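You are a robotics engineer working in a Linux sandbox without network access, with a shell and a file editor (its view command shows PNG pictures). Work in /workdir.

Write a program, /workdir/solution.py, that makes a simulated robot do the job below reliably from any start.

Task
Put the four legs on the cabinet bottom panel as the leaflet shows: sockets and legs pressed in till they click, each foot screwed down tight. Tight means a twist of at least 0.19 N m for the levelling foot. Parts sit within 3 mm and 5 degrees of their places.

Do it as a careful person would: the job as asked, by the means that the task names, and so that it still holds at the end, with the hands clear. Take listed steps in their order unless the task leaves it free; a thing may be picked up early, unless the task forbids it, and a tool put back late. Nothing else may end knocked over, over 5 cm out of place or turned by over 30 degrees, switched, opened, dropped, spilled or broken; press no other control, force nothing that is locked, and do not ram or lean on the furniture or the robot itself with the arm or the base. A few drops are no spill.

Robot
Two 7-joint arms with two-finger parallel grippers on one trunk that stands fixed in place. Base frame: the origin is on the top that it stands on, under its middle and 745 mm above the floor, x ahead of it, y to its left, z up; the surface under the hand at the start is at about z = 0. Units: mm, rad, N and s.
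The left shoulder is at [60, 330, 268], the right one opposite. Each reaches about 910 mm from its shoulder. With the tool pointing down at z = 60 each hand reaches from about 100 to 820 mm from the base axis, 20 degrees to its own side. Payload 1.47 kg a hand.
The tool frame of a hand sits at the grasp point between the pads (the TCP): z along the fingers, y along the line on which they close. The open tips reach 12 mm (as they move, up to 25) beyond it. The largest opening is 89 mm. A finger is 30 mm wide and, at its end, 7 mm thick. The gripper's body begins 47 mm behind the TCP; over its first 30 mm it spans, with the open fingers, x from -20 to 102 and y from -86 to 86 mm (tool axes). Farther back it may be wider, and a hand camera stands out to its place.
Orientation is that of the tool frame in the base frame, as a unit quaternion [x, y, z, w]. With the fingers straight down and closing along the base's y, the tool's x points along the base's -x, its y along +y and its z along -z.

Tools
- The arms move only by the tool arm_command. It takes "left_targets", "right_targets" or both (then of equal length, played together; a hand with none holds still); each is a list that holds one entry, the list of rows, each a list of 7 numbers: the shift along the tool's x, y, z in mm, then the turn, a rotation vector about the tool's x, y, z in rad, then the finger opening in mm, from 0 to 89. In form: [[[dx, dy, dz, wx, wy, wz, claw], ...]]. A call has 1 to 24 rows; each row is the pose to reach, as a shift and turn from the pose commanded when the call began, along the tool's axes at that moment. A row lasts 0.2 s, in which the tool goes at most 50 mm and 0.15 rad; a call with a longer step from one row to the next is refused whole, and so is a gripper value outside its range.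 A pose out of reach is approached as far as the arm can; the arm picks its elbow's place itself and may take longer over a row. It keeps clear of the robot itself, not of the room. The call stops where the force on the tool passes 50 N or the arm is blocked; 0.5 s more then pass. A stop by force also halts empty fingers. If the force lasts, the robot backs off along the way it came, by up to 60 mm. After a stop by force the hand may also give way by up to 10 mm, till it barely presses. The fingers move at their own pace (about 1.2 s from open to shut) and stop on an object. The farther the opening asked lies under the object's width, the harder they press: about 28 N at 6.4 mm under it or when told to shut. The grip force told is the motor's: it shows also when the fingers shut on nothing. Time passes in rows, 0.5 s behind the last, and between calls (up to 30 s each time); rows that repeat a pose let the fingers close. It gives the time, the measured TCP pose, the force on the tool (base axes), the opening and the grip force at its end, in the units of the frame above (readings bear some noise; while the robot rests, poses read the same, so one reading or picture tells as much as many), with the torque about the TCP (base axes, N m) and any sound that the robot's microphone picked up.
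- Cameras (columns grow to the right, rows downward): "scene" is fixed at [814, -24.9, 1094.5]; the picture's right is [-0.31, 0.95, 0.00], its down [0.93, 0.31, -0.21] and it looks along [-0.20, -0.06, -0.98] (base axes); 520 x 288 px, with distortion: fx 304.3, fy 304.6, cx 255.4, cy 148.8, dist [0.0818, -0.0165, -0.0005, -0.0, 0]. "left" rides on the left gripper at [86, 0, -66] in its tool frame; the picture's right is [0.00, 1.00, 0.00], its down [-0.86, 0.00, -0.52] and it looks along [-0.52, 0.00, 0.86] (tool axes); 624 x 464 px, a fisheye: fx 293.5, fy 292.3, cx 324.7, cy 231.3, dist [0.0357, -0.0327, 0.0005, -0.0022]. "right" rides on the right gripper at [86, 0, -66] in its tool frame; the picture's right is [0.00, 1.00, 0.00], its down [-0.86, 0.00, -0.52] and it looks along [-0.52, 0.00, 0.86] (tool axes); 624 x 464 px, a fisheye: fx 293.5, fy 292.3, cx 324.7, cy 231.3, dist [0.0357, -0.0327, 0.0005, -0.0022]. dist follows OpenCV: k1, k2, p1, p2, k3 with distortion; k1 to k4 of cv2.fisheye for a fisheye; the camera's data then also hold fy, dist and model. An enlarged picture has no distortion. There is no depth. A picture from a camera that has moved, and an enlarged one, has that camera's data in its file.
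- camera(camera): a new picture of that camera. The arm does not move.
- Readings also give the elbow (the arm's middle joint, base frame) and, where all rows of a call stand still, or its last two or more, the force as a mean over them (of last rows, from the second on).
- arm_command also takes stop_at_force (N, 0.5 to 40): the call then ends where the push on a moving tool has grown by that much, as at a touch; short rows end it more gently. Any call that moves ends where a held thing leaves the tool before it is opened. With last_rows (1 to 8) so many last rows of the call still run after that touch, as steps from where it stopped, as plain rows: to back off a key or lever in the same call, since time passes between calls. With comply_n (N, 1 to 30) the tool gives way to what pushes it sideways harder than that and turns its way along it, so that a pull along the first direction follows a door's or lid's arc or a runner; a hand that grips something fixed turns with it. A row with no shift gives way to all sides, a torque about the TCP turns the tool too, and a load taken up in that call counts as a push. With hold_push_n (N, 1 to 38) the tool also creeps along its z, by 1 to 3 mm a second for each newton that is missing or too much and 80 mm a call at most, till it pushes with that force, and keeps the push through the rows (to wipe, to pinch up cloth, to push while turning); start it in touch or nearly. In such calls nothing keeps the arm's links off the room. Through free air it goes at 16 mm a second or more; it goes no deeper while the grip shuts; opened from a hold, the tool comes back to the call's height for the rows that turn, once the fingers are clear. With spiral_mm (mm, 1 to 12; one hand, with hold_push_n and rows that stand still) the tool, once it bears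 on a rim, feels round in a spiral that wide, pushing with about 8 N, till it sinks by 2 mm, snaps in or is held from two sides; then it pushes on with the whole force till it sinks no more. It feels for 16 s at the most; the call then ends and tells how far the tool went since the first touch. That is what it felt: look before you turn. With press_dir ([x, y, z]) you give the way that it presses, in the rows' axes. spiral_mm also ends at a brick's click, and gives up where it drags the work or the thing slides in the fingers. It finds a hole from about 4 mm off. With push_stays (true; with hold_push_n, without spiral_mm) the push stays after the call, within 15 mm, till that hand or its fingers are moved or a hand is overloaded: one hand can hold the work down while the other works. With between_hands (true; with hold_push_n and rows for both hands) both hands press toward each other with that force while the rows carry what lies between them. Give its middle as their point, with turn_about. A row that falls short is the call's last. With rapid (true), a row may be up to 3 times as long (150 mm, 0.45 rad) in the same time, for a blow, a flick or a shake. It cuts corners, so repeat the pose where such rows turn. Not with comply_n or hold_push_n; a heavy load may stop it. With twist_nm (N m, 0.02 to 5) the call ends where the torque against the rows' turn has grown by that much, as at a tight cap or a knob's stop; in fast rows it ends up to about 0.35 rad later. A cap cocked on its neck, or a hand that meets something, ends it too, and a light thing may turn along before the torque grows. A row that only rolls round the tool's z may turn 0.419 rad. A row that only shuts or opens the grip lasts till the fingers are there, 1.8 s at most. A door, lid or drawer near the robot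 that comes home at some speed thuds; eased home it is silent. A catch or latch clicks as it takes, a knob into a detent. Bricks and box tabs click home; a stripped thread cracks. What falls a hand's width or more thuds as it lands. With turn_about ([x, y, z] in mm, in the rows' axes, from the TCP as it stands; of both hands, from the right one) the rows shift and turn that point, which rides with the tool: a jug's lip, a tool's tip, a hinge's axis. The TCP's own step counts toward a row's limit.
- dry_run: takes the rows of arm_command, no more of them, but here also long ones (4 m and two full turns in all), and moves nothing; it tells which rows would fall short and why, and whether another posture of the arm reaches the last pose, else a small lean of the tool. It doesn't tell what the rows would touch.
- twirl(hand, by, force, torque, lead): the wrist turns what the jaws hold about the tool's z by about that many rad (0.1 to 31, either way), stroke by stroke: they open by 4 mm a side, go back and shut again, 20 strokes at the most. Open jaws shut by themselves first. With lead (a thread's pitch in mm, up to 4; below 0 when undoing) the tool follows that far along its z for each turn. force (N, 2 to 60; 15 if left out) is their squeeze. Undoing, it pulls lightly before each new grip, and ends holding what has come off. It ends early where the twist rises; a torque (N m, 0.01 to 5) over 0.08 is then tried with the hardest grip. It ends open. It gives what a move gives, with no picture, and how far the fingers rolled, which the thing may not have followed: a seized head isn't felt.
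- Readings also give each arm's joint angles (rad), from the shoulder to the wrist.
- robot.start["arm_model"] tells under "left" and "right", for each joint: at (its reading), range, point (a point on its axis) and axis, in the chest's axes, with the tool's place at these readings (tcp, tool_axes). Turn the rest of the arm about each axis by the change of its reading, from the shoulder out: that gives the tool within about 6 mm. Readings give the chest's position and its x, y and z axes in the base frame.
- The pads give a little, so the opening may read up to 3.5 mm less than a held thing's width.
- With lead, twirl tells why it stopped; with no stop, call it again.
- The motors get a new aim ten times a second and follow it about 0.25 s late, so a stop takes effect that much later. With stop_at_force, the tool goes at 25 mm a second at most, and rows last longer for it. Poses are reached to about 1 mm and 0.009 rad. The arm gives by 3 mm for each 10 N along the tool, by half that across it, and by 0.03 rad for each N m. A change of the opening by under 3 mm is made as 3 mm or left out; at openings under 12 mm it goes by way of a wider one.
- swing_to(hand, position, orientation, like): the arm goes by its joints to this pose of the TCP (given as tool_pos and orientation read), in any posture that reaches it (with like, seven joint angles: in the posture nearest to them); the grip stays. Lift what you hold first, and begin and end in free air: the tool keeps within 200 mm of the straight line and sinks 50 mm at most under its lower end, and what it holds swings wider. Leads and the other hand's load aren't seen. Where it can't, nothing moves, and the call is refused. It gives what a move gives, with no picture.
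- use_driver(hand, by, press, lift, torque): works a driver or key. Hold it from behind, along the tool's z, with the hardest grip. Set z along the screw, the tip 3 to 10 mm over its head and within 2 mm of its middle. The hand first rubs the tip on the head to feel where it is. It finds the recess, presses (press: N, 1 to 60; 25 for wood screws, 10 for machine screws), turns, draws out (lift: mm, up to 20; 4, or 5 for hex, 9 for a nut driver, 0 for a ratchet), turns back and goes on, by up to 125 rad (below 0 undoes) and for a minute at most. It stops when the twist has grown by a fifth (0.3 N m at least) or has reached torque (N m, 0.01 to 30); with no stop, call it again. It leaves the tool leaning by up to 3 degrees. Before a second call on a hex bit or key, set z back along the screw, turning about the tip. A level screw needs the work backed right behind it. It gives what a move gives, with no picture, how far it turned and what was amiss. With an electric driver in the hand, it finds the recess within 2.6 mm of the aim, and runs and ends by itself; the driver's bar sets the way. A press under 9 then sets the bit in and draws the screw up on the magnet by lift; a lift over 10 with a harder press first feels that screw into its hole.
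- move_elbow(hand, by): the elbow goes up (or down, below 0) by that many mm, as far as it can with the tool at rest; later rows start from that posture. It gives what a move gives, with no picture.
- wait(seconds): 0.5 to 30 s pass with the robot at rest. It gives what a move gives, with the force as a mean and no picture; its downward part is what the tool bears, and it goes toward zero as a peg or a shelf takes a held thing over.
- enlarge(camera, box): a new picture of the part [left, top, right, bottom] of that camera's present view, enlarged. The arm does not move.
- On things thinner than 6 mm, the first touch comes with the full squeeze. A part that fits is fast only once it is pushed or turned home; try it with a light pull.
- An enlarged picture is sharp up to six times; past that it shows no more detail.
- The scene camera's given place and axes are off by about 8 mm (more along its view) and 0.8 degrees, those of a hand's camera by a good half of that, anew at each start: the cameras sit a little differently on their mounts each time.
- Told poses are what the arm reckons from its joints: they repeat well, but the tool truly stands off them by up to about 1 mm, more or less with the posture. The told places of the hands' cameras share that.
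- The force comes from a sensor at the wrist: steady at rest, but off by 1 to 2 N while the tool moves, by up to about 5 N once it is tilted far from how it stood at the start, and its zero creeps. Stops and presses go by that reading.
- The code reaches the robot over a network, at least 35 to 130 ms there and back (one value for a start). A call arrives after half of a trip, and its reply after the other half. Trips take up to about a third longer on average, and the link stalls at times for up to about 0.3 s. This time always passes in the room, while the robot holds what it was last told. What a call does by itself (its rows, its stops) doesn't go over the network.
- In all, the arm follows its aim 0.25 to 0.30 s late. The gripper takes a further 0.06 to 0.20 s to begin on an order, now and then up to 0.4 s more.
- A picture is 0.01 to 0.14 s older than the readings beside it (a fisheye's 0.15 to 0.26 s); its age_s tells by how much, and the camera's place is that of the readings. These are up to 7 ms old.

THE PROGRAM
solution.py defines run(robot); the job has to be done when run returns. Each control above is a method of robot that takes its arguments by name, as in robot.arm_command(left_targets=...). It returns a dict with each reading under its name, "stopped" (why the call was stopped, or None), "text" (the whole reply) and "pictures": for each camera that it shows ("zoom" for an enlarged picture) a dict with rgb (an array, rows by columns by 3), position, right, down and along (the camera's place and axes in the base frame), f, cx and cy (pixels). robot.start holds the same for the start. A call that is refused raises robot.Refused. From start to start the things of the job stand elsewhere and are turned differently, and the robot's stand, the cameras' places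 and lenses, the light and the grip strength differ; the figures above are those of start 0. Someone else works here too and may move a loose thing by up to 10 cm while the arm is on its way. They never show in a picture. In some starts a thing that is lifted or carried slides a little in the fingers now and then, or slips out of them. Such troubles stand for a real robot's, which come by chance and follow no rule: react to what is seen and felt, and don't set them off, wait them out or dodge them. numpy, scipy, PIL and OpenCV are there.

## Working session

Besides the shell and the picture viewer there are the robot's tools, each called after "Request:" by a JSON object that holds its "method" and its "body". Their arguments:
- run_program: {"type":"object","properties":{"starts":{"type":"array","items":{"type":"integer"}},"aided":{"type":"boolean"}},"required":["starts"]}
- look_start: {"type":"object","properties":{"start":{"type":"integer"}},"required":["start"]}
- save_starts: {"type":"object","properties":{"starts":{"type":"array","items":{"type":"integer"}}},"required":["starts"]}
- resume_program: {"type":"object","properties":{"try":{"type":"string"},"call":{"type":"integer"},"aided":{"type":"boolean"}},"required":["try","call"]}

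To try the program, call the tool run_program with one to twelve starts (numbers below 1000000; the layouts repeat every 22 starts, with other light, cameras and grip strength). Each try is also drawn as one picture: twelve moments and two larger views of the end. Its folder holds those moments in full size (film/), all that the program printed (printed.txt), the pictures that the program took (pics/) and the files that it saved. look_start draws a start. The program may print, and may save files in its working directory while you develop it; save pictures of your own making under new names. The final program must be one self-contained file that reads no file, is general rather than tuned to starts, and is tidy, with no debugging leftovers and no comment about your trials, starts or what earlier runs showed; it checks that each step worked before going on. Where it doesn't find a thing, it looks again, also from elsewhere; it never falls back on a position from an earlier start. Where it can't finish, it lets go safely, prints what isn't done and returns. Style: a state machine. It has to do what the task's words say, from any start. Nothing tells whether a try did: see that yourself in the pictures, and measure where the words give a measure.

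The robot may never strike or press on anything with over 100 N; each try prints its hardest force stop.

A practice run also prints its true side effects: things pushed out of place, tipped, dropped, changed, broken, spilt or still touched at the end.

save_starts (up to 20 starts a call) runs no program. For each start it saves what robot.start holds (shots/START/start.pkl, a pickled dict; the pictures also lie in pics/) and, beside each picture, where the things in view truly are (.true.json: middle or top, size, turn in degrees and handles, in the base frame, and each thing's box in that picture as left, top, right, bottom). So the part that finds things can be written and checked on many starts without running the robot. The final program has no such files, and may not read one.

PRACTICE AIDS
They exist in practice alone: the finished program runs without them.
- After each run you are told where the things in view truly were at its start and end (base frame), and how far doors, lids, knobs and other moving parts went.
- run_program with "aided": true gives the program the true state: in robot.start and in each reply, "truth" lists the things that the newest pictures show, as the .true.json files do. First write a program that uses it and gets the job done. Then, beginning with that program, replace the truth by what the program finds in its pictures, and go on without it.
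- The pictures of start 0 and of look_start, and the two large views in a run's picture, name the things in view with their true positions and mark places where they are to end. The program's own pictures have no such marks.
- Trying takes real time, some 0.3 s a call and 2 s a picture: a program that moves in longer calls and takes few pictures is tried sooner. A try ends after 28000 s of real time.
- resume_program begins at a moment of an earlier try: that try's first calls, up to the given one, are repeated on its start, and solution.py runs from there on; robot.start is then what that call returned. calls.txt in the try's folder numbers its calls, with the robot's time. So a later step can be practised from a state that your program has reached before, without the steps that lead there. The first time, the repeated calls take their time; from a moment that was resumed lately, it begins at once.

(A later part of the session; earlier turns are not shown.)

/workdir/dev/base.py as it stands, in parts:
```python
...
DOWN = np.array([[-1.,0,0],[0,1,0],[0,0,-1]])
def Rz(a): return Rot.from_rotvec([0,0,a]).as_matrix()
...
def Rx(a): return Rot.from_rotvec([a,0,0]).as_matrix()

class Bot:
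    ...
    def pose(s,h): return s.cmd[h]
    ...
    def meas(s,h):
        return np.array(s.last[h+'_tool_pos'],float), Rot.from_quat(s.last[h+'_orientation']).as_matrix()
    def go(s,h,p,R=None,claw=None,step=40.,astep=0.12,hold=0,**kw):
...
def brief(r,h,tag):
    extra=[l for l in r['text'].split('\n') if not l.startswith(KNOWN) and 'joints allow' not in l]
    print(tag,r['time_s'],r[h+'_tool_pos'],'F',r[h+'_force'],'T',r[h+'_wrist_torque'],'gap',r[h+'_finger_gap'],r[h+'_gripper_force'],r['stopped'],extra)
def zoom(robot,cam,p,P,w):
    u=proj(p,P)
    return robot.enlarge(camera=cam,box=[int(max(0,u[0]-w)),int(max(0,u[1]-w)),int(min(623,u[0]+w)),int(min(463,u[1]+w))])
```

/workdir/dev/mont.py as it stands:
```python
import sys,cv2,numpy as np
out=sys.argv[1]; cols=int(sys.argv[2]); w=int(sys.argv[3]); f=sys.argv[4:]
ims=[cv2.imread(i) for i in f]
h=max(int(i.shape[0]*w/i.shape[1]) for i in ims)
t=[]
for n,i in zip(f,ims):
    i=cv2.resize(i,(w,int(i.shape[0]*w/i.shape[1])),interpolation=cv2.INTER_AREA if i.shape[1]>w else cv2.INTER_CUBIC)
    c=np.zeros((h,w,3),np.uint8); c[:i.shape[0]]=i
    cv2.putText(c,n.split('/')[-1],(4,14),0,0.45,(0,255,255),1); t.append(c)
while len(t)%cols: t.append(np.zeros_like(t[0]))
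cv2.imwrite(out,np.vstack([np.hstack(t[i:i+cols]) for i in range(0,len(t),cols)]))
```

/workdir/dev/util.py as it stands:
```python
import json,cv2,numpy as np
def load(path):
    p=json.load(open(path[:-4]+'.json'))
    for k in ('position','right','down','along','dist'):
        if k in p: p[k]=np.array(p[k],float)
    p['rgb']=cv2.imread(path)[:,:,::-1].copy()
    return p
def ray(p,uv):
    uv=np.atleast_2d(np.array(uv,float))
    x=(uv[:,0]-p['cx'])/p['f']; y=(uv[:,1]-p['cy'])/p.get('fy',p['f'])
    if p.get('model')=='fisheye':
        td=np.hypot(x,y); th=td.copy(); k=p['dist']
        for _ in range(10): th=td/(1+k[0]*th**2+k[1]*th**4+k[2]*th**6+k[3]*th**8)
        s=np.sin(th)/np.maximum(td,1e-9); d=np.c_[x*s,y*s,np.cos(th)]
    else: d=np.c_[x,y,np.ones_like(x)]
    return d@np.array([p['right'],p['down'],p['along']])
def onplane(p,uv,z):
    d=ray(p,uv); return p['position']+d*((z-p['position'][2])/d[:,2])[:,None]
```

View /workdir/pics/b.png

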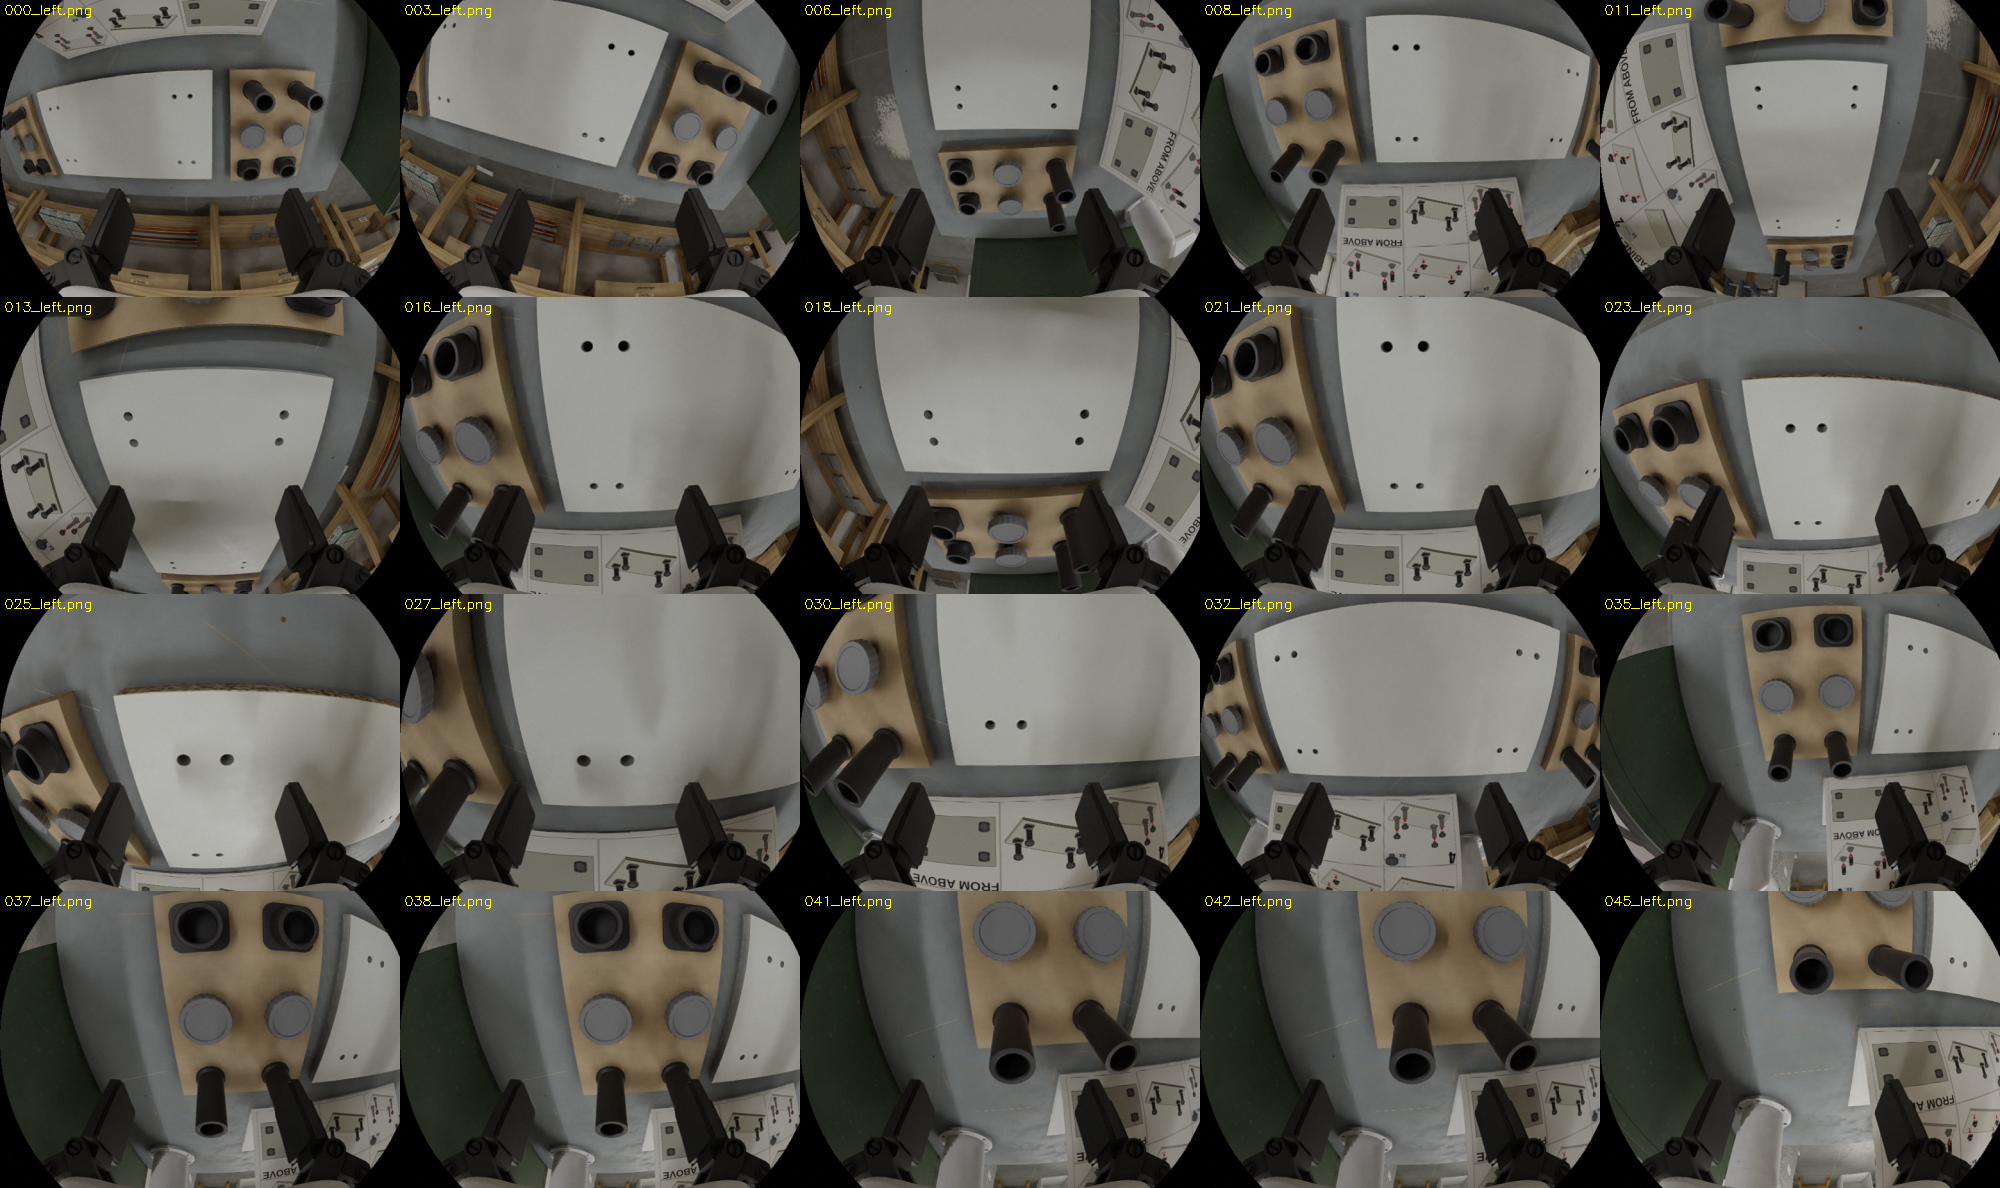

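View /workdir/pics/a.png

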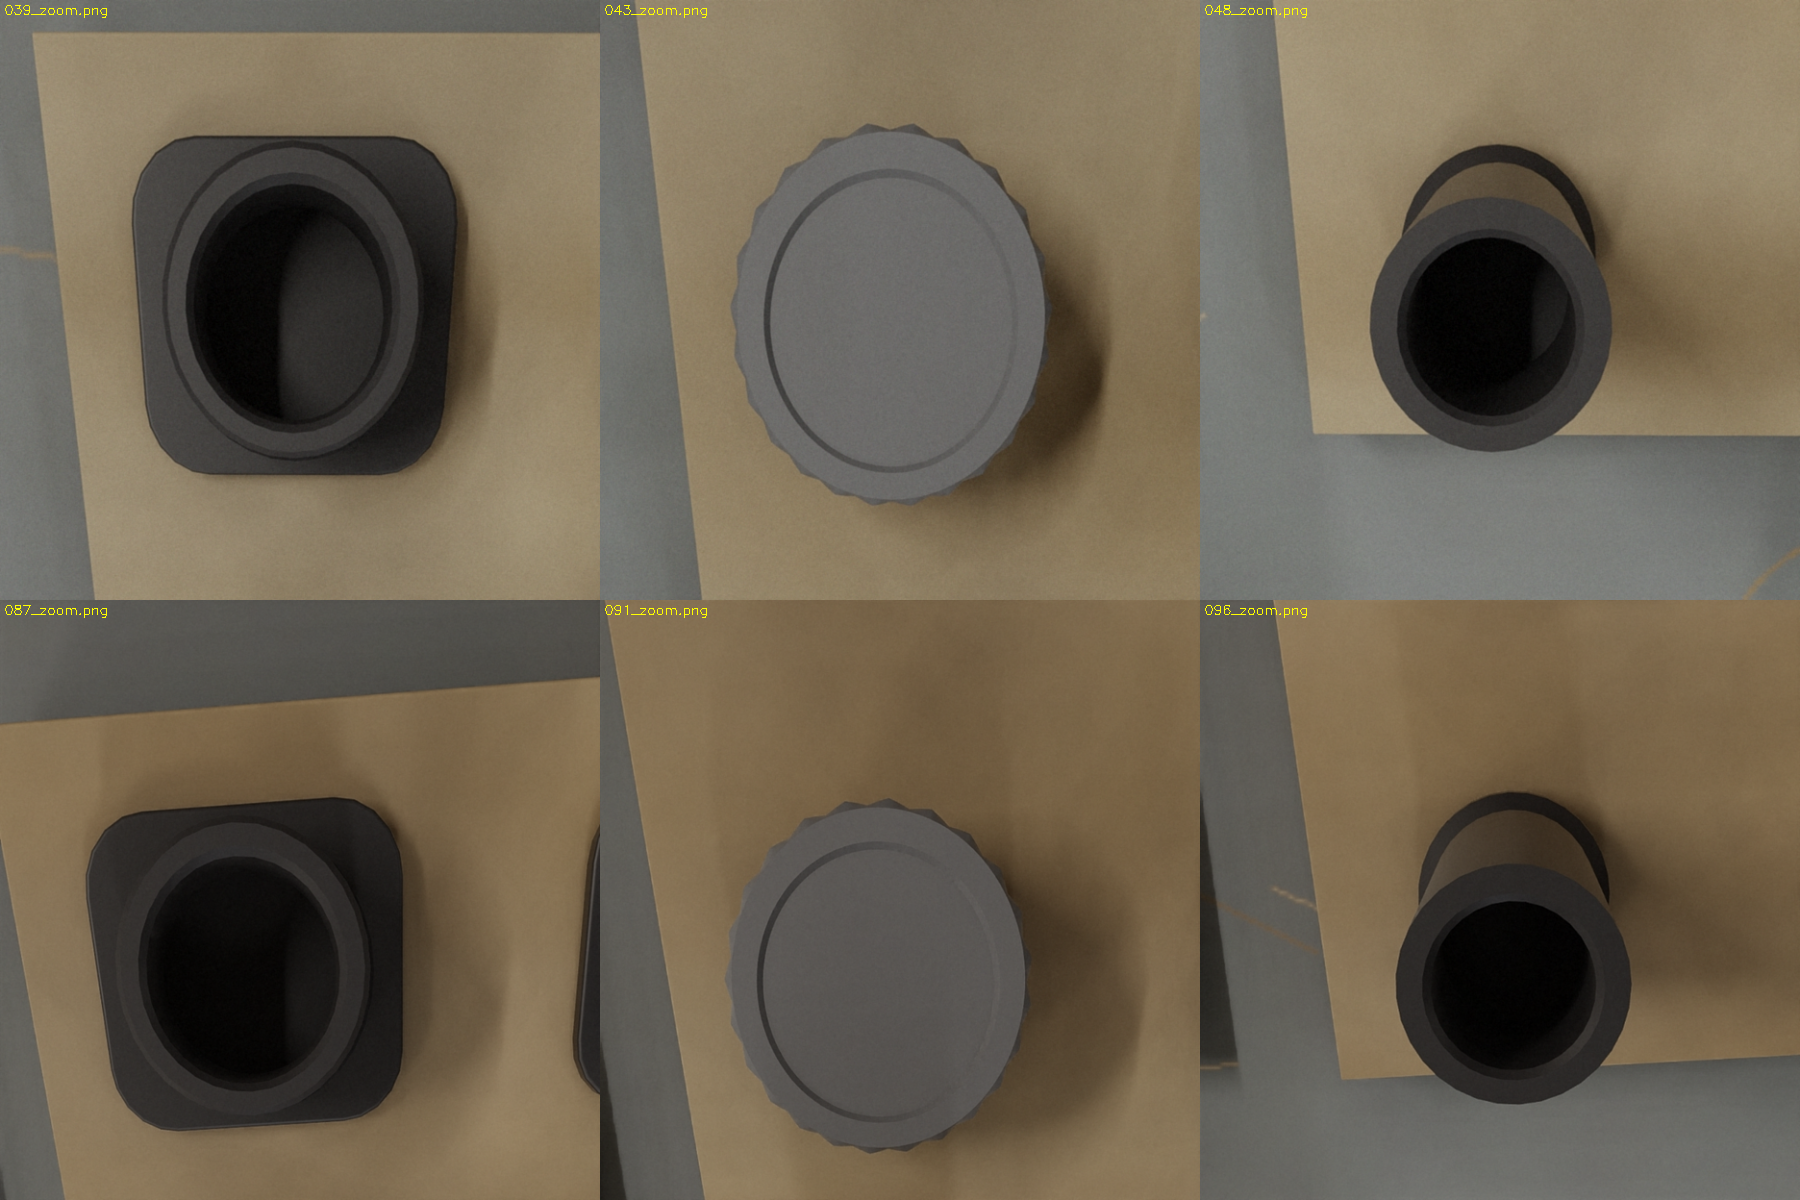

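```bash
cd /workdir; python3 -c "
import pickle,json,glob,numpy as np
for s in range(22):
    d=pickle.load(open(f'shots/{s}/start.pkl','rb'))
    print(s,d['left_joint angles'],d['left_elbow'],'|',d['right_joint angles'],d['right_elbow'], d['arm_model']['left']['point'][0], d['arm_model']['right']['point'][0])
for f in sorted(glob.glob('runs/008_start1/pics/*right.json')):
    p=json.load(open(f)); print(f[-14:],p['position'],p['right'],p['along'])
"; python3 dev/mont.py pics/b.png 3 640 runs/008_start1/film/0[06789]* runs/008_start1/film/10*
```

```text
0 [0.464, -0.093, 0.045, 2.079, 0.003, 1.155, -2.634] [82.0, 316.9, 564.9] | [1.492, -0.829, -0.915, 2.098, -0.627, 1.62, -2.403] [86.0, -527.0, 490.2] [60.0, 330.0, 0.0] [60.0, -330.0, 0.0]
1 [0.567, -0.148, 0.136, 1.93, 0.021, 1.358, -2.442] [63.2, 320.1, 566.0] | [-0.258, -0.157, -0.065, 2.018, -0.01, 1.281, 2.824] [64.0, -334.9, 566.0] [60.0, 330.0, 0.0] [60.0, -330.0, 0.0]
2 [0.7, -0.197, -0.229, 2.093, -0.047, 1.243, -2.651] [62.0, 344.1, 565.1] | [1.339, -0.611, -0.848, 2.309, -0.464, 1.297, -2.417] [66.0, -475.2, 528.0] [60.0, 330.0, 0.0] [60.0, -330.0, 0.0]
3 [1.258, -0.279, -0.723, 2.072, -0.19, 1.288, -2.532] [79.9, 381.9, 561.0] | [1.321, -0.714, -0.724, 2.108, -0.45, 1.604, -2.426] [53.2, -496.0, 514.9] [60.0, 330.0, 0.0] [60.0, -330.0, 0.0]
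4 [0.764, -0.3, -0.119, 2.032, -0.037, 1.408, -2.489] [38.0, 360.2, 563.2] | [1.044, -0.675, -0.41, 2.22, -0.253, 1.555, -2.423] [5.0, -467.1, 526.9] [60.0, 330.0, 0.0] [60.0, -330.0, 0.0]
5 [0.691, -0.19, -0.23, 2.169, -0.047, 1.161, -2.658] [63.9, 342.9, 565.1] | [1.26, -0.808, -0.733, 2.271, -0.508, 1.536, -2.419] [36.9, -517.0, 499.0] [60.0, 330.0, 0.0] [60.0, -330.0, 0.0]
6 [0.784, -0.251, -0.117, 2.063, -0.03, 1.33, -2.464] [48.9, 350.0, 565.1] | [1.353, -0.637, -0.785, 2.159, -0.436, 1.475, -2.419] [64.9, -479.0, 526.1] [60.0, 330.0, 0.0] [60.0, -330.0, 0.0]
7 [0.557, -0.11, -0.045, 2.03, -0.005, 1.222, -2.63] [78.0, 321.0, 564.8] | [1.395, -0.553, -0.841, 2.185, -0.412, 1.365, -2.419] [77.0, -458.9, 536.2] [60.0, 330.0, 0.0] [60.0, -330.0, 0.0]
8 [0.134, 0.154, 0.442, 1.522, -0.066, 1.482, -2.566] [147.9, 295.0, 549.9] | [-0.176, -0.255, -0.014, 2.124, -0.003, 1.272, 2.951] [36.9, -327.1, 565.0] [60.0, 330.0, 0.0] [60.0, -330.0, 0.0]
9 [1.058, -0.347, -0.372, 2.039, -0.126, 1.431, -2.417] [50.1, 386.0, 560.0] | [1.4, -0.541, -0.852, 2.194, -0.41, 1.344, -2.419] [77.9, -456.0, 537.0] [60.0, 330.0, 0.0] [60.0, -330.0, 0.0]
10 [0.473, -0.089, 0.044, 2.033, 0.003, 1.197, -2.627] [82.0, 316.1, 564.9] | [1.314, -0.702, -0.761, 2.203, -0.464, 1.496, -2.417] [54.0, -493.9, 516.1] [60.0, 330.0, 0.0] [60.0, -330.0, 0.0]
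11 [1.197, -0.403, -0.682, 2.103, -0.255, 1.365, -2.532] [63.2, 414.1, 553.8] | [1.407, -0.527, -0.845, 2.155, -0.393, 1.372, -2.424] [78.8, -452.1, 539.0] [60.0, 330.0, 0.0] [60.0, -330.0, 0.0]
12 [0.702, -0.183, -0.223, 2.075, -0.042, 1.246, -2.646] [64.9, 341.0, 565.0] | [1.29, -0.721, -0.724, 2.159, -0.452, 1.564, -2.433] [47.9, -497.0, 514.2] [60.0, 330.0, 0.0] [60.0, -330.0, 0.0]
13 [0.927, -0.503, -0.312, 2.15, -0.148, 1.475, -2.477] [15.0, 418.0, 549.2] | [1.456, -0.344, -0.915, 2.169, -0.29, 1.201, -2.463] [93.0, -403.0, 555.1] [60.0, 330.0, 0.0] [60.0, -330.0, 0.0]
14 [0.565, -0.15, 0.138, 1.96, 0.021, 1.328, -2.445] [63.1, 320.0, 566.1] | [1.19, -0.794, -0.995, 2.278, -0.651, 1.408, -2.653] [29.9, -521.9, 493.8] [60.0, 330.0, 0.0] [60.0, -330.0, 0.0]
15 [0.841, -0.267, -0.175, 2.08, -0.047, 1.325, -2.456] [48.9, 357.1, 564.1] | [1.419, -0.888, -0.918, 2.269, -0.665, 1.527, -2.377] [70.2, -540.9, 476.7] [60.0, 330.0, 0.0] [60.0, -330.0, 0.0]
16 [0.782, -0.316, -0.145, 2.121, -0.047, 1.335, -2.487] [36.1, 365.0, 562.9] | [1.281, -0.763, -0.747, 2.246, -0.49, 1.513, -2.421] [44.0, -507.0, 507.1] [60.0, 330.0, 0.0] [60.0, -330.0, 0.0]
17 [0.773, -0.307, -0.129, 2.077, -0.042, 1.368, -2.489] [36.9, 362.2, 562.9] | [1.19, -0.536, -0.895, 2.194, -0.424, 1.326, -2.663] [53.0, -457.9, 537.1] [60.0, 330.0, 0.0] [60.0, -330.0, 0.0]
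18 [1.405, -0.403, -1.084, 2.169, -0.382, 1.194, -2.639] [90.8, 428.2, 546.9] | [1.073, -0.494, -0.422, 2.201, -0.197, 1.403, -2.41] [33.1, -425.0, 549.1] [60.0, 330.0, 0.0] [60.0, -330.0, 0.0]
19 [0.805, -0.197, -0.112, 2.07, -0.023, 1.269, -2.44] [60.1, 338.0, 566.0] | [1.333, -0.684, -0.794, 2.239, -0.473, 1.438, -2.409] [59.2, -491.0, 517.9] [60.0, 330.0, 0.0] [60.0, -330.0, 0.0]
20 [0.934, -0.485, -0.319, 2.189, -0.148, 1.419, -2.47] [18.1, 414.0, 550.0] | [1.503, -0.419, -0.911, 2.082, -0.335, 1.337, -2.423] [95.1, -422.0, 549.0] [60.0, 330.0, 0.0] [60.0, -330.0, 0.0]
21 [0.494, -0.031, 0.061, 2.009, 0.002, 1.164, -2.588] [97.0, 307.0, 563.0] | [1.251, -0.496, -1.019, 2.138, -0.435, 1.304, -2.73] [65.9, -453.2, 539.0] [60.0, 330.0, 0.0] [60.0, -330.0, 0.0]
000_right.json [382.3, -469.0, 361.4] [0.0002, 1.0, -0.0001] [0.5185, -0.0001, -0.8551]
051_right.json [402.1, -319.1, 326.3] [0.2955, 0.9553, -0.0001] [0.4942, -0.1529, -0.8558]
054_right.json [422.5, -284.1, 326.0] [0.6936, 0.7203, -0.0081] [0.3755, -0.3712, -0.8493]
056_right.json [417.9, -279.0, 339.1] [0.7398, 0.6727, 0.008] [0.3581, -0.3836, -0.8513]
058_right.json [418.7, -275.7, 343.3] [0.7538, 0.6568, 0.0194] [0.3553, -0.3825, -0.8529]
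060_right.json [416.5, -278.5, 309.4] [0.7587, 0.6505, 0.0356] [0.3581, -0.3709, -0.8569]
063_right.json [400.3, -401.8, 192.8] [-0.6493, 0.7605, 0.0026] [0.4125, 0.3551, -0.8389]
065_right.json [522.0, -411.2, 195.4] [-0.7599, -0.6491, -0.0342] [-0.3159, 0.4146, -0.8534]
068_right.json [399.9, -402.1, 192.6] [-0.6491, 0.7606, 0.0035] [0.4154, 0.3583, -0.8361]
070_right.json [338.7, -453.7, 189.9] [-0.6494, 0.7604, 0.0035] [0.4152, 0.3585, -0.8361]
072_right.json [340.5, -452.3, 129.3] [-0.6494, 0.7605, 0.0032] [0.4151, 0.358, -0.8364]
074_right.json [463.2, -347.3, 135.5] [-0.6498, 0.7601, 0.0043] [0.4153, 0.3598, -0.8355]
077_right.json [460.3, -350.1, 195.7] [-0.6493, 0.7606, 0.0039] [0.415, 0.3586, -0.8361]
079_right.json [508.3, -533.2, 262.4] [-0.6493, 0.7606, 0.0037] [0.4151, 0.3584, -0.8362]
082_right.json [266.8, -263.7, 323.0] [-0.6493, 0.7605, 0.0036] [0.4152, 0.3585, -0.8362]
084_right.json [298.1, -296.1, 223.0] [-0.6495, 0.7604, 0.0037] [0.4146, 0.3582, -0.8366]
085_right.json [298.1, -296.1, 223.0] [-0.6494, 0.7604, 0.0036] [0.4147, 0.3582, -0.8364]
088_right.json [367.8, -237.6, 226.9] [-0.6497, 0.7603, 0.0036] [0.415, 0.3586, -0.8362]
089_right.json [367.8, -237.7, 226.9] [-0.6497, 0.7603, 0.0035] [0.4151, 0.3586, -0.8361]
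092_right.json [411.8, -199.8, 268.5] [-0.6495, 0.7604, 0.0036] [0.4152, 0.3587, -0.8361]
094_right.json [411.8, -199.8, 268.5] [-0.6495, 0.7604, 0.0036] [0.4153, 0.3587, -0.836]
```

View /workdir/pics/b.png

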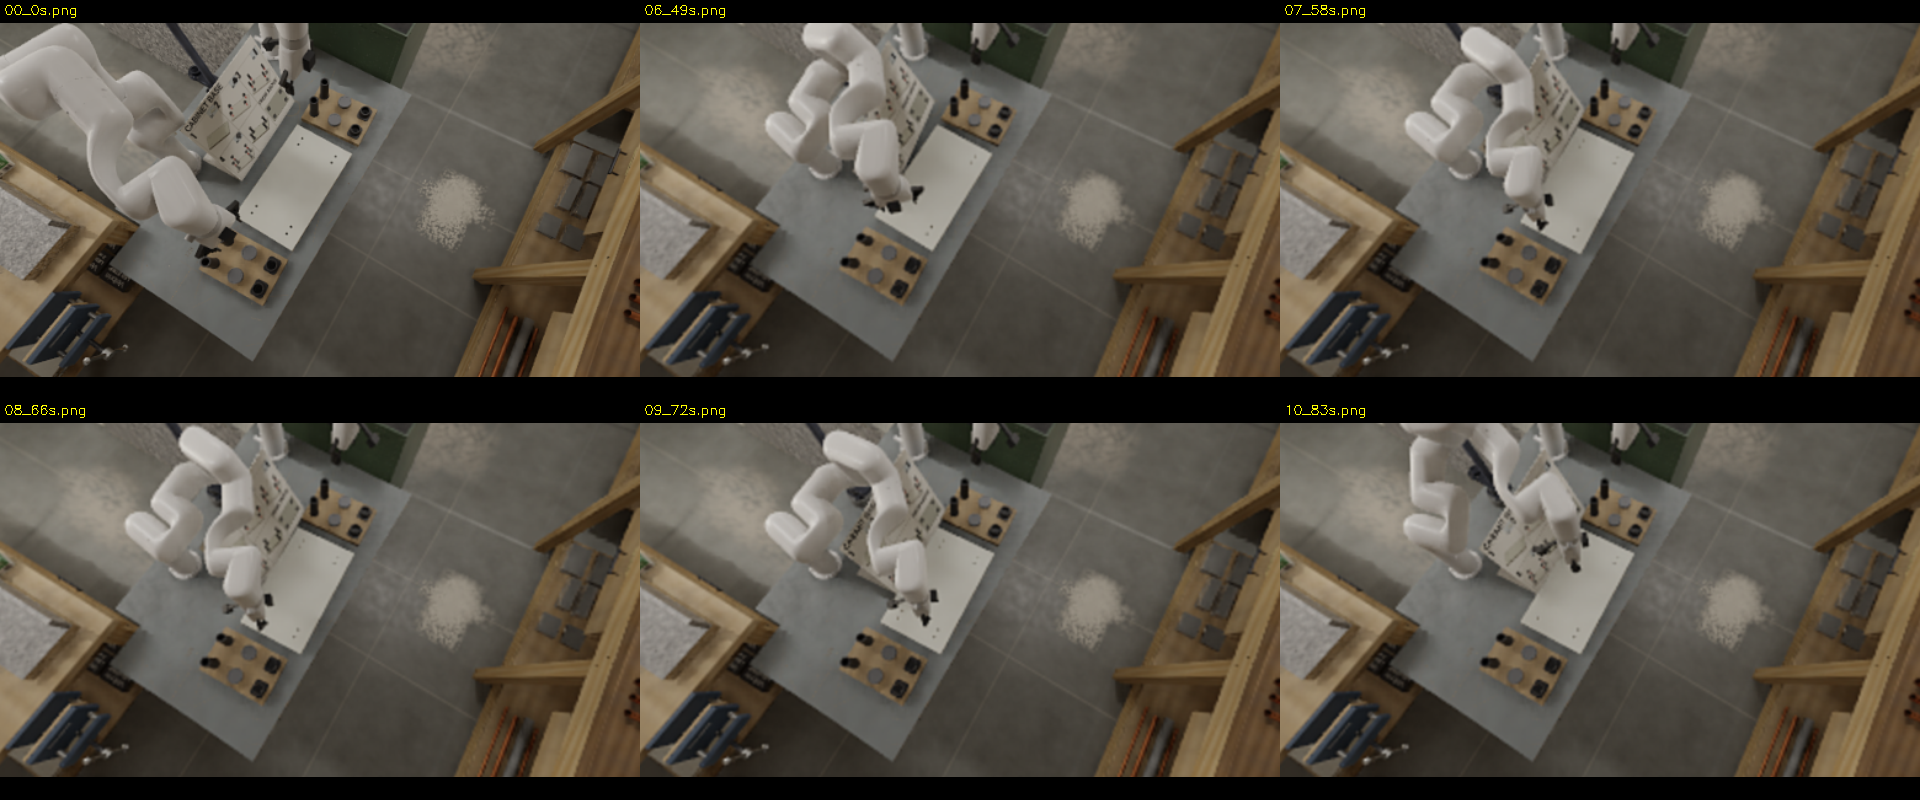

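```bash
cd /workdir; python3 dev/mont.py pics/b.png 5 400 $(ls runs/008_start1/pics/*right.png | head -20)
```

```text
(no output)
```

View /workdir/pics/b.png

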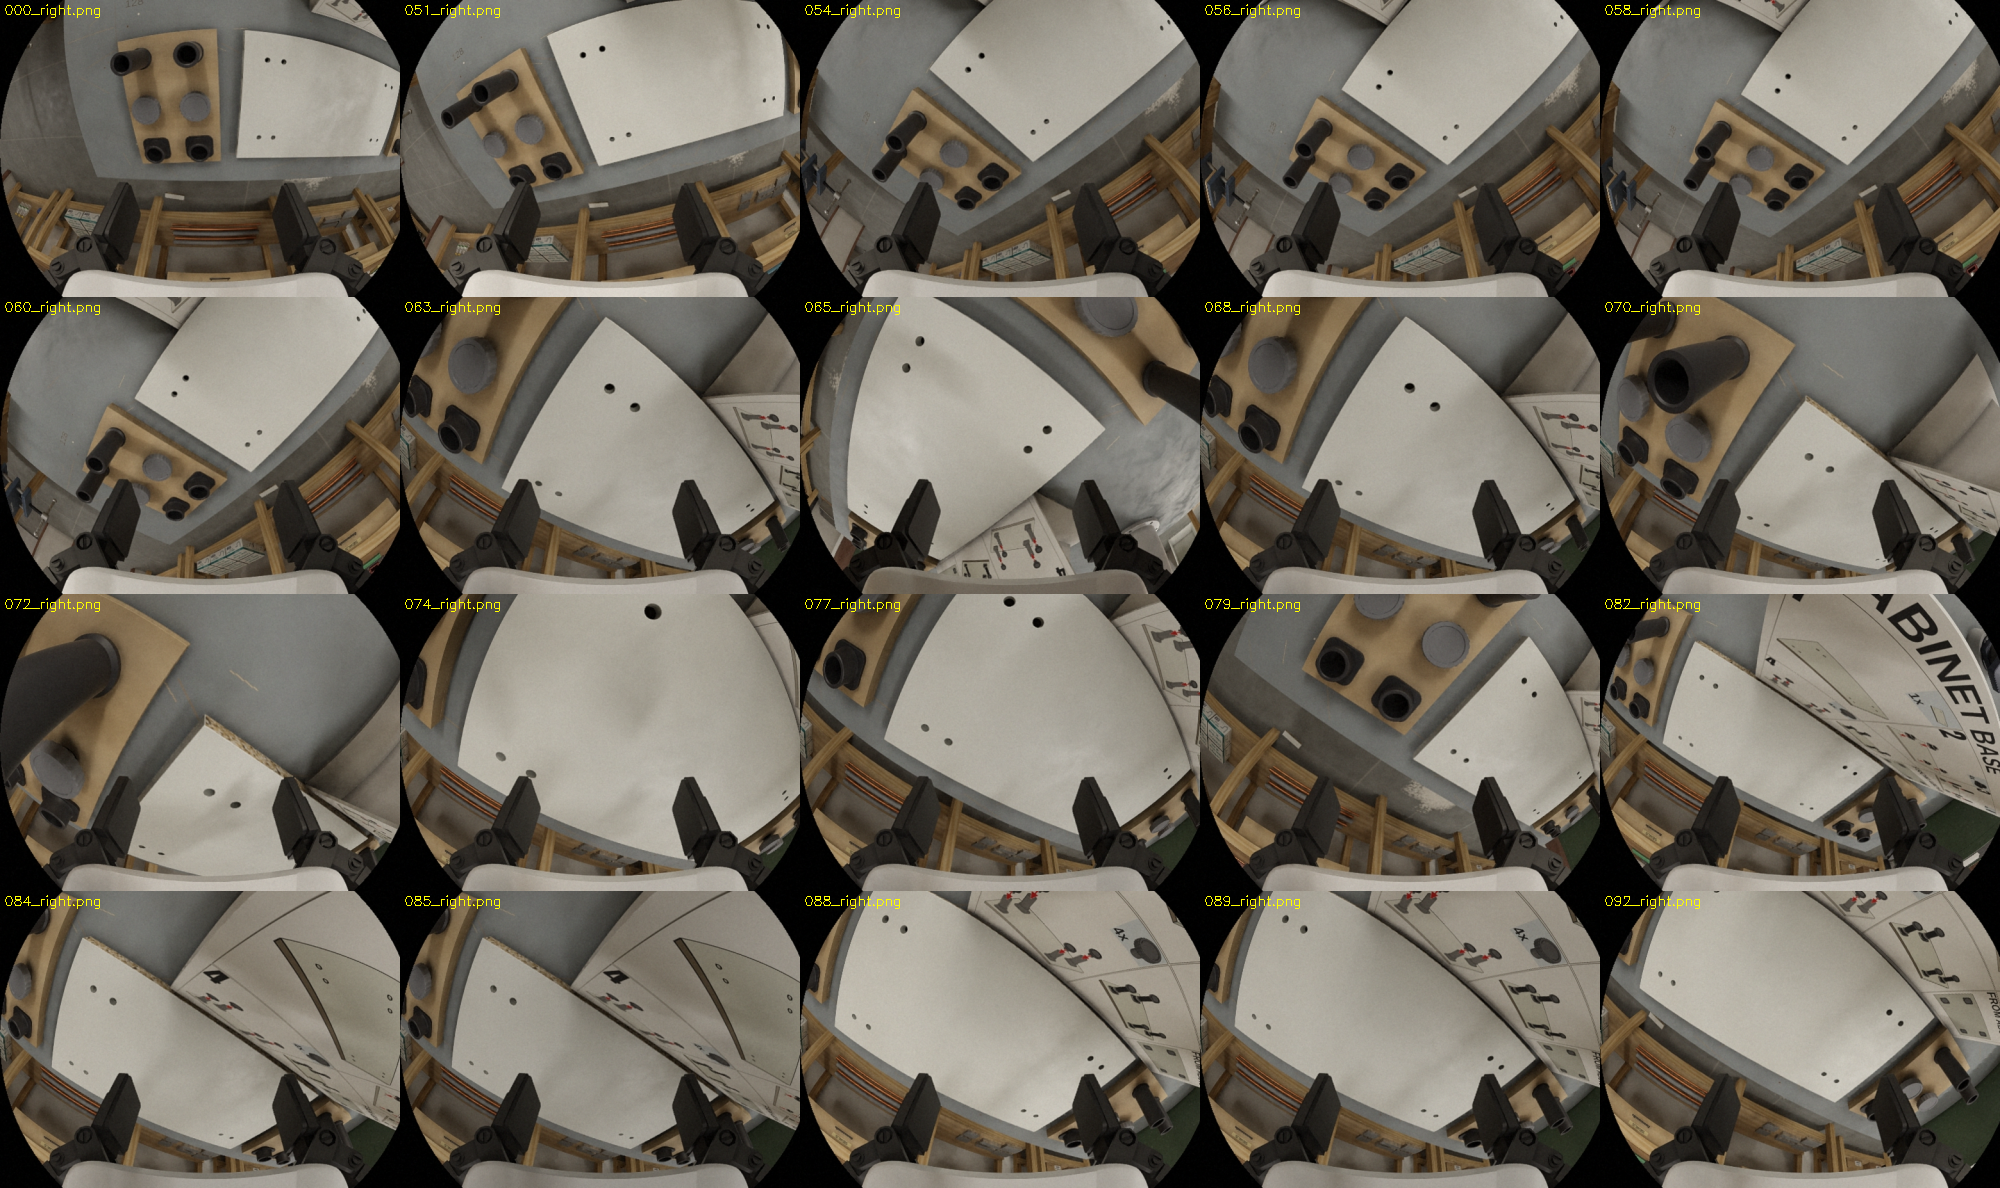

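```bash
cd /workdir; cat > dev/ba0.py <<'EOF'
import sys,glob,json; sys.path.insert(0,'dev')
from util import *
from scipy.optimize import least_squares
from scipy.spatial.transform import Rotation as Rot
from scipy import ndimage as ndi
def proj(p,P,c=np.zeros(6)):
    A=np.array([p['right'],p['down'],p['along']]); u,_,vt=np.linalg.svd(A); A=u@vt
    q=(P-p['position'])@A.T
    q=(q-c[:3])@Rot.from_rotvec(c[3:6]).as_matrix()
    x,y,z=q[...,0],q[...,1],q[...,2]
    if p.get('model')=='fisheye':
        r=np.hypot(x,y)+1e-9; th=np.arctan2(r,z); k=p['dist']; td=th*(1+k[0]*th**2+k[1]*th**4+k[2]*th**6+k[3]*th**8)
        return np.stack([p['cx']+p['f']*td*x/r,p['cy']+p['fy']*td*y/r],-1)
    return np.stack([p['cx']+p['f']*x/z,p['cy']+p['f']*y/z],-1)
def samp(p,P):
    uv=proj(p,P); return ndi.map_coordinates(p['g'],[uv[...,1],uv[...,0]],order=3,mode='nearest',prefilter=False)
def hole(p,P):
    uv=proj(p,P)
    if not(10<uv[0]<614 and 10<uv[1]<454) or np.linalg.norm(P-p['position'])>400: return None
    s=np.arange(-18,18.1,.5); X,Y=np.meshgrid(s,s); G=samp(p,P+np.stack([X,Y,0*X],-1)).astype(np.float32)
    t=np.arange(-7,7.1,.5); T=(np.hypot(*np.meshgrid(t,t))>4.7).astype(np.float32)
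    m=cv2.matchTemplate(G,T,cv2.TM_CCOEFF_NORMED); _,v,_,l=cv2.minMaxLoc(m)
    if v<.7: return None
    c=P+[l[0]*.5-11,l[1]*.5-11,0]
    a=np.arange(32)*np.pi/16; N=np.c_[np.cos(a),np.sin(a),0*a]; r=np.arange(2.5,7.5,.1)
    for it in range(2):
        pr=samp(p,c+N[:,None]*r[None,:,None]); d=ndi.gaussian_filter1d(pr,3,axis=1,order=1,mode='nearest')
        rr=r[d.argmax(1)]
        f=least_squares(lambda x:N[:,:2]@x[:2]+x[2]-rr,[0,0,4.7],loss='soft_l1',f_scale=.2)
        c=c+[*f.x[:2],0]
    return c,f.x[2],np.std(f.fun)
if __name__=='__main__':
  for run,pc in (('008_start0',(485,-75)),('008_start1',(485,-175)),('008_start5',(485,-75))):
    for h in ('left','right'):
        if run[-1]=='1' and h=='right': continue
        obs=[];rs=[]
        S=np.array([[sx,sy,sp] for sx in(-1,1) for sy in (-1,1) for sp in (-1,1)])
        pics=[]
        for f in sorted(glob.glob(f'runs/{run}/pics/*{h}.png'))[1:15]:
            p=load(f); p['g']=ndi.spline_filter(p['rgb'].mean(2)); 
            for i,s in enumerate(S):
                r=hole(p,np.array([pc[0]+82*s[0],pc[1]+170*s[1]+16*s[2],18.]))
                if r and r[2]<.3: obs.append((p,i,proj(p,r[0]),f[-13:])); rs.append(r[1])
        def res(x):
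            c,s=np.cos(x[8]),np.sin(x[8]); out=[]
            for p,i,uv,_ in obs:
                a,b=S[i][0]*x[10],S[i][1]*x[11]+S[i][2]*x[12]
                out.append(proj(p,np.array([x[6]+c*a-s*b,x[7]+s*a+c*b,x[9]]),x[:6])-uv)
            return np.ravel(out)
        f=least_squares(res,[0]*6+[*pc,0,18,82,170,16],x_scale=[1,1,1,.005,.005,.005,1,1,.005,1,1,1,1])
        print(run,h,len(obs),'r',np.mean(rs).round(2),'cam',f.x[:3].round(2),np.degrees(f.x[3:6]).round(2),'panel',f.x[6:].round(3),'rms',np.std(f.fun).round(3))
        R=f.fun.reshape(-1,2); names=np.array([o[3] for o in obs])
        print('   ',[(R[names==n].mean(0).round(1).tolist()) for n in sorted(set(names))])
EOF
python3 dev/ba0.py
```

```text
008_start0 left 51 r 4.72 cam [  3.46  12.12 -18.25] [-0.28 -0.13 -0.22] panel [ 4.85260e+02 -7.51840e+01  1.00000e-03  3.50070e+01  7.99230e+01
  1.69763e+02  1.59690e+01] rms 0.147
    [[-0.0, 0.0], [-0.1, -0.2], [0.1, 0.2], [0.1, 0.0], [0.1, -0.1], [0.1, 0.1], [-0.0, -0.1], [0.1, -0.1], [-0.2, -0.1], [-0.0, 0.2], [-0.2, 0.1], [0.1, -0.0], [-0.0, 0.0], [-0.1, -0.0]]
008_start0 right 53 r 4.81 cam [  5.12  31.   -61.36] [-0.01 -0.23  0.21] panel [ 4.85466e+02 -7.49970e+01 -1.00000e-03  8.08820e+01  8.00540e+01
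  1.69821e+02  1.60160e+01] rms 0.319
    [[0.7, -0.7], [0.0, 0.0], [-0.2, 0.3], [0.1, 0.1], [-0.8, -0.3], [0.3, 0.3], [0.1, -0.1], [0.0, -0.3], [0.0, 0.4], [0.0, -0.1], [0.5, 0.2], [-0.3, 0.0], [-0.1, -0.0], [0.2, 0.1]]
008_start1 left 53 r 5.14 cam [  2.75 -15.43  31.52] [-0.04 -0.01  0.3 ] panel [ 485.104 -175.61     0.     -10.277   80.046  170.228   16.014] rms 0.205
    [[0.1, -0.1], [0.1, -0.0], [0.3, 0.0], [-0.2, -0.0], [-0.0, -0.1], [0.3, 0.2], [-0.2, 0.2], [-0.4, -0.1], [0.1, -0.1], [0.3, 0.0], [-0.4, 0.1], [0.1, 0.0], [-0.1, -0.1], [-0.1, 0.2]]
008_start5 left 55 r 4.58 cam [ 0.88 -4.26 10.46] [-0.01  0.06  0.19] panel [ 4.83675e+02 -7.59630e+01 -2.00000e-03  7.23100e+00  7.98930e+01
  1.69863e+02  1.59870e+01] rms 0.175
    [[0.3, 0.2], [-0.1, 0.0], [0.1, 0.0], [0.3, 0.0], [-0.5, 0.1], [-0.2, -0.1], [0.0, -0.0], [0.1, -0.1], [-0.0, -0.1], [0.1, -0.1], [0.1, 0.2], [0.2, 0.0], [-0.1, 0.0], [-0.0, -0.1]]
008_start5 right 55 r 4.95 cam [ -1.82 -10.83  19.84] [-0.15  0.13 -0.23] panel [ 4.84660e+02 -7.55870e+01 -1.00000e-03 -7.41400e+00  7.98340e+01
  1.69583e+02  1.59830e+01] rms 0.207
    [[-0.4, 0.0], [0.2, 0.0], [0.2, 0.1], [0.3, -0.2], [0.2, 0.2], [-0.0, -0.2], [0.1, 0.1], [0.1, -0.1], [0.2, -0.0], [-0.0, -0.1], [-0.4, -0.0], [-0.0, -0.2], [-0.1, 0.2], [-0.4, 0.1]]
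```

```bash
cd /workdir; cat dev/base.py > solution.py; cat >> solution.py <<'EOF'
def run(robot):
    b=Bot(robot); h='left'
    r=b.go('right',[450,-300,300],Rz(-1.5)@DOWN)
    r=b.go('right',[470,-250,300],Rz(-3.14)@DOWN)
    r=b.go('right',[470,-250,300],Rz(-4.4)@DOWN)
    Rv=Rz(-0.5)@Rx(0.85)@Rz(-4.71)@DOWN
    r=b.go('right',[500,-40,120],Rv); brief(r,'right','view')
    b.go(h,[450,250,300],Rz(1.5)@DOWN)
    RL=Rz(np.pi)@DOWN
    b.go(h,[450,250,300],RL)
    T=(565,95)
    p=robot.camera(camera='right')['pictures']['right']
    def tr(name,z=25):
        r=zoom(robot,'right',p,[*T,z],50)
        print('   TRUE',[(t['centre'],t['yaw'],t['tilt'],t['foot_top_z']) for t in r['truth'] if t['name']==name and np.hypot(t['centre'][0]-T[0],t['centre'][1]-T[1])<40])
    def pick(xy,z):
        b.go(h,[*xy,220],RL,claw=76)
        r=b.go(h,[*xy,z],RL,step=25); brief(r,h,'down')
        r=b.go(h,[*xy,z],RL,claw=0); brief(r,h,'grip')
        r=b.go(h,[*xy,z+40],RL,step=15); brief(r,h,'lift')
        b.go(h,[*xy,220],RL)
        b.go(h,[*T,220],RL)
    def release():
        r=b.go(h,b.meas(h)[0],RL); brief(r,h,'relax')
        r=b.go(h,b.pose(h)[0],RL,claw=76); brief(r,h,'open')
        b.go(h,[*T,230],RL)
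    pick((580,229),53)
    r=b.go(h,[*T,63],RL,step=25); brief(r,h,'over'); tr('leg socket')
    r=b.go(h,[*T,50],RL,step=1,stop_at_force=4); brief(r,h,'touch'); tr('leg socket')
    r=b.go(h,b.pose(h)[0],RL,hold=3,hold_push_n=30,spiral_mm=3); brief(r,h,'spiral'); tr('leg socket')
    r=b.go(h,b.pose(h)[0],RL,hold=10,hold_push_n=36); brief(r,h,'push'); tr('leg socket')
    r=b.go(h,b.pose(h)[0],RL,claw=76); brief(r,h,'open');  tr('leg socket')
    b.go(h,[*T,230],RL)
    pick((390,229),100)
    r=b.go(h,[*T,144],RL,step=25); brief(r,h,'over'); tr('cabinet leg',45)
    r=b.go(h,[*T,110],RL,step=2,stop_at_force=4); brief(r,h,'touch'); tr('cabinet leg',45)
    r=b.go(h,b.pose(h)[0],RL,hold=10,hold_push_n=20); brief(r,h,'push'); tr('cabinet leg',45)
    r=b.go(h,b.pose(h)[0],RL,hold=10,hold_push_n=36); brief(r,h,'push'); tr('cabinet leg',45)
EOF
```

```text
(no output)
```

Request:
{"method": "run_program", "body": {"starts": [2], "aided": true}}

```text
start 2: the program ran to its end; ended at 69 s after 38 calls; force stops 0; side effects: lg leg is still touched; picture: runs/009_start2/film.png
truly, at the start (base frame, mm): leg socket middle [580.0, -471.0, 31.0], turned 90.0 degrees; cabinet leg middle [390.0, -471.0, 59.0], turned 90.0 degrees; levelling foot middle [485.0, -471.0, 27.0], turned 90.0 degrees; leg socket middle [580.0, -379.0, 31.0], turned 90.0 degrees; cabinet leg middle [390.0, -379.0, 59.0], turned 90.0 degrees; levelling foot middle [485.0, -379.0, 27.0], turned 90.0 degrees; leg socket middle [580.0, 229.0, 31.0], turned 90.0 degrees; cabinet leg middle [390.0, 229.0, 59.0], turned 90.0 degrees; levelling foot middle [485.0, 229.0, 27.0], turned 90.0 degrees; leg socket middle [580.0, 321.0, 31.0], turned 90.0 degrees; cabinet leg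 middle [390.0, 321.0, 59.0], turned 90.0 degrees; levelling foot middle [485.0, 321.0, 27.0], turned 90.0 degrees; cabinet bottom panel middle [485.0, -75.0, 9.0], turned 90.0 degrees; leg holder middle [485.0, 275.0, 11.0], turned 90.0 degrees; cabinet base leaflet middle [201.0, -48.0, 133.0], turned 85.0 degrees; leg holder middle [485.0, -425.0, 11.0], turned 90.0 degrees
truly, at the end (base frame, mm): leg socket middle [580.0, -471.0, 31.0], turned 90.0 degrees; cabinet leg middle [390.0, -471.0, 59.0], turned 90.0 degrees; levelling foot middle [485.0, -471.0, 27.0], turned 90.0 degrees; leg socket middle [580.0, -379.0, 31.0], turned 90.0 degrees; cabinet leg middle [390.0, -379.0, 59.0], turned 90.0 degrees; levelling foot middle [485.0, -379.0, 27.0], turned 90.0 degrees; leg socket middle [566.0, 94.0, 27.0], turned 90.0 degrees; cabinet leg middle [566.0, 94.0, 79.0], turned 90.0 degrees; levelling foot middle [485.0, 229.0, 27.0], turned 90.0 degrees; leg socket middle [580.0, 321.0, 31.0], turned 90.0 degrees; cabinet leg middle [390.0, 321.0, 59.0], turned 90.0 degrees; levelling foot middle [485.0, 321.0, 27.0], turned 90.0 degrees; cabinet bottom panel middle [486.0, -75.0, 9.0], turned 90.0 degrees; leg holder middle [485.0, 275.0, 11.0], turned 90.0 degrees; cabinet base leaflet middle [201.0, -48.0, 133.0], turned 85.0 degrees; leg holder middle [485.0, -425.0, 11.0], turned 90.0 degrees
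5.0, 41.0], 90.0, 0, [21.0, 60.0])]
touch 34.1 [565.1, 94.6, 57.0] F [-0.2, -0.3, -0.2] T [-0.02, -0.08, -0.01] gap 42.8 26.8 stopped in row 10 (left hand): the force on the tool changed by as much as was asked; the commanded pose now lies on the row's line, as far along as the tool got ["stopped in row 10 (left hand): the force on the tool changed by as much as was asked; the commanded pose now lies on the row's line, as far along as the tool got"]
   TRUE [([566.0, 95.0, 35.0], 90.0, 1, [15.0, 55.0])]
spiral 38.3 [564.7, 94.2, 47.3] F [-0.8, -0.1, -0.2] T [0.2, -0.08, 0.04] gap 42.8 27.3 stopped in row 4 (left hand): it sank and bears again, or is held from two sides; the commanded pose is now the measured one ['the left tool went since the first touch: [-0.4, -0.2, -9.0]', 'heard: snap', 'stopped in row 4 (left hand): it sank and bears again, or is held from two sides; the commanded pose is now the measured one']
   TRUE [([565.0, 95.0, 27.0], 90.0, 0, [7.0, 46.0])]
push 41.3 [566.5, 93.6, 47.0] F [-19.4, 7.8, 36.8] T [0.33, 0.28, 0.0] gap 42.8 26.9 None []
   TRUE [([567.0, 94.0, 26.0], 90.0, 0, [7.0, 46.0])]
open 43.8 [566.1, 93.9, 47.0] F [-0.2, -0.5, 0.3] T [0.08, -0.04, -0.01] gap 76.2 0.0 None []
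   TRUE [([566.0, 94.0, 27.0], 90.0, 0, [7.0, 46.0])]
down 49.6 [389.5, 230.8, 81.6] F [-0.1, 0.2, 0.0] T [-0.03, -0.01, -0.02] gap 76.2 0.0 None []
grip 51.8 [389.5, 230.4, 81.8] F [0.2, 0.1, 0.4] T [-0.07, 0.04, 0.0] gap 34.7 26.7 None []
lift 53.1 [390.0, 230.6, 122.2] F [-0.1, 0.0, -0.2] T [0.0, -0.03, -0.02] gap 34.7 26.5 None []
over 59.1 [564.1, 95.6, 125.0] F [-0.1, -0.2, -0.6] T [0.03, -0.01, -0.01] gap 34.7 27.1 None []
   TRUE [([565.0, 95.0, 102.0], 90.0, 1, [49.0, 154.0])]
touch 62.7 [564.5, 95.1, 103.9] F [0.6, -0.9, 0.7] T [0.03, -0.1, -0.01] gap 34.7 26.3 stopped in row 14 (left hand): the force on the tool changed by as much as was asked; the commanded pose now lies on the row's line, as far along as the tool got ["stopped in row 14 (left hand): the force on the tool changed by as much as was asked; the commanded pose now lies on the row's line, as far along as the tool got"]
   TRUE [([566.0, 95.0, 80.0], 90.0, 1, [27.0, 133.0])]
push 65.7 [565.3, 94.2, 101.9] F [-8.3, 2.9, 20.4] T [0.21, 0.24, -0.01] gap 34.7 26.4 None ['heard: snap']
   TRUE [([566.0, 94.0, 79.0], 90.0, 0, [26.0, 131.0])]
push 68.7 [568.5, 94.1, 92.8] F [-8.1, 3.6, 31.4] T [0.3, 0.18, -0.01] gap 34.7 26.7 None []
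   TRUE [([566.0, 94.0, 79.0], 90.0, 0, [26.0, 131.0])]
```

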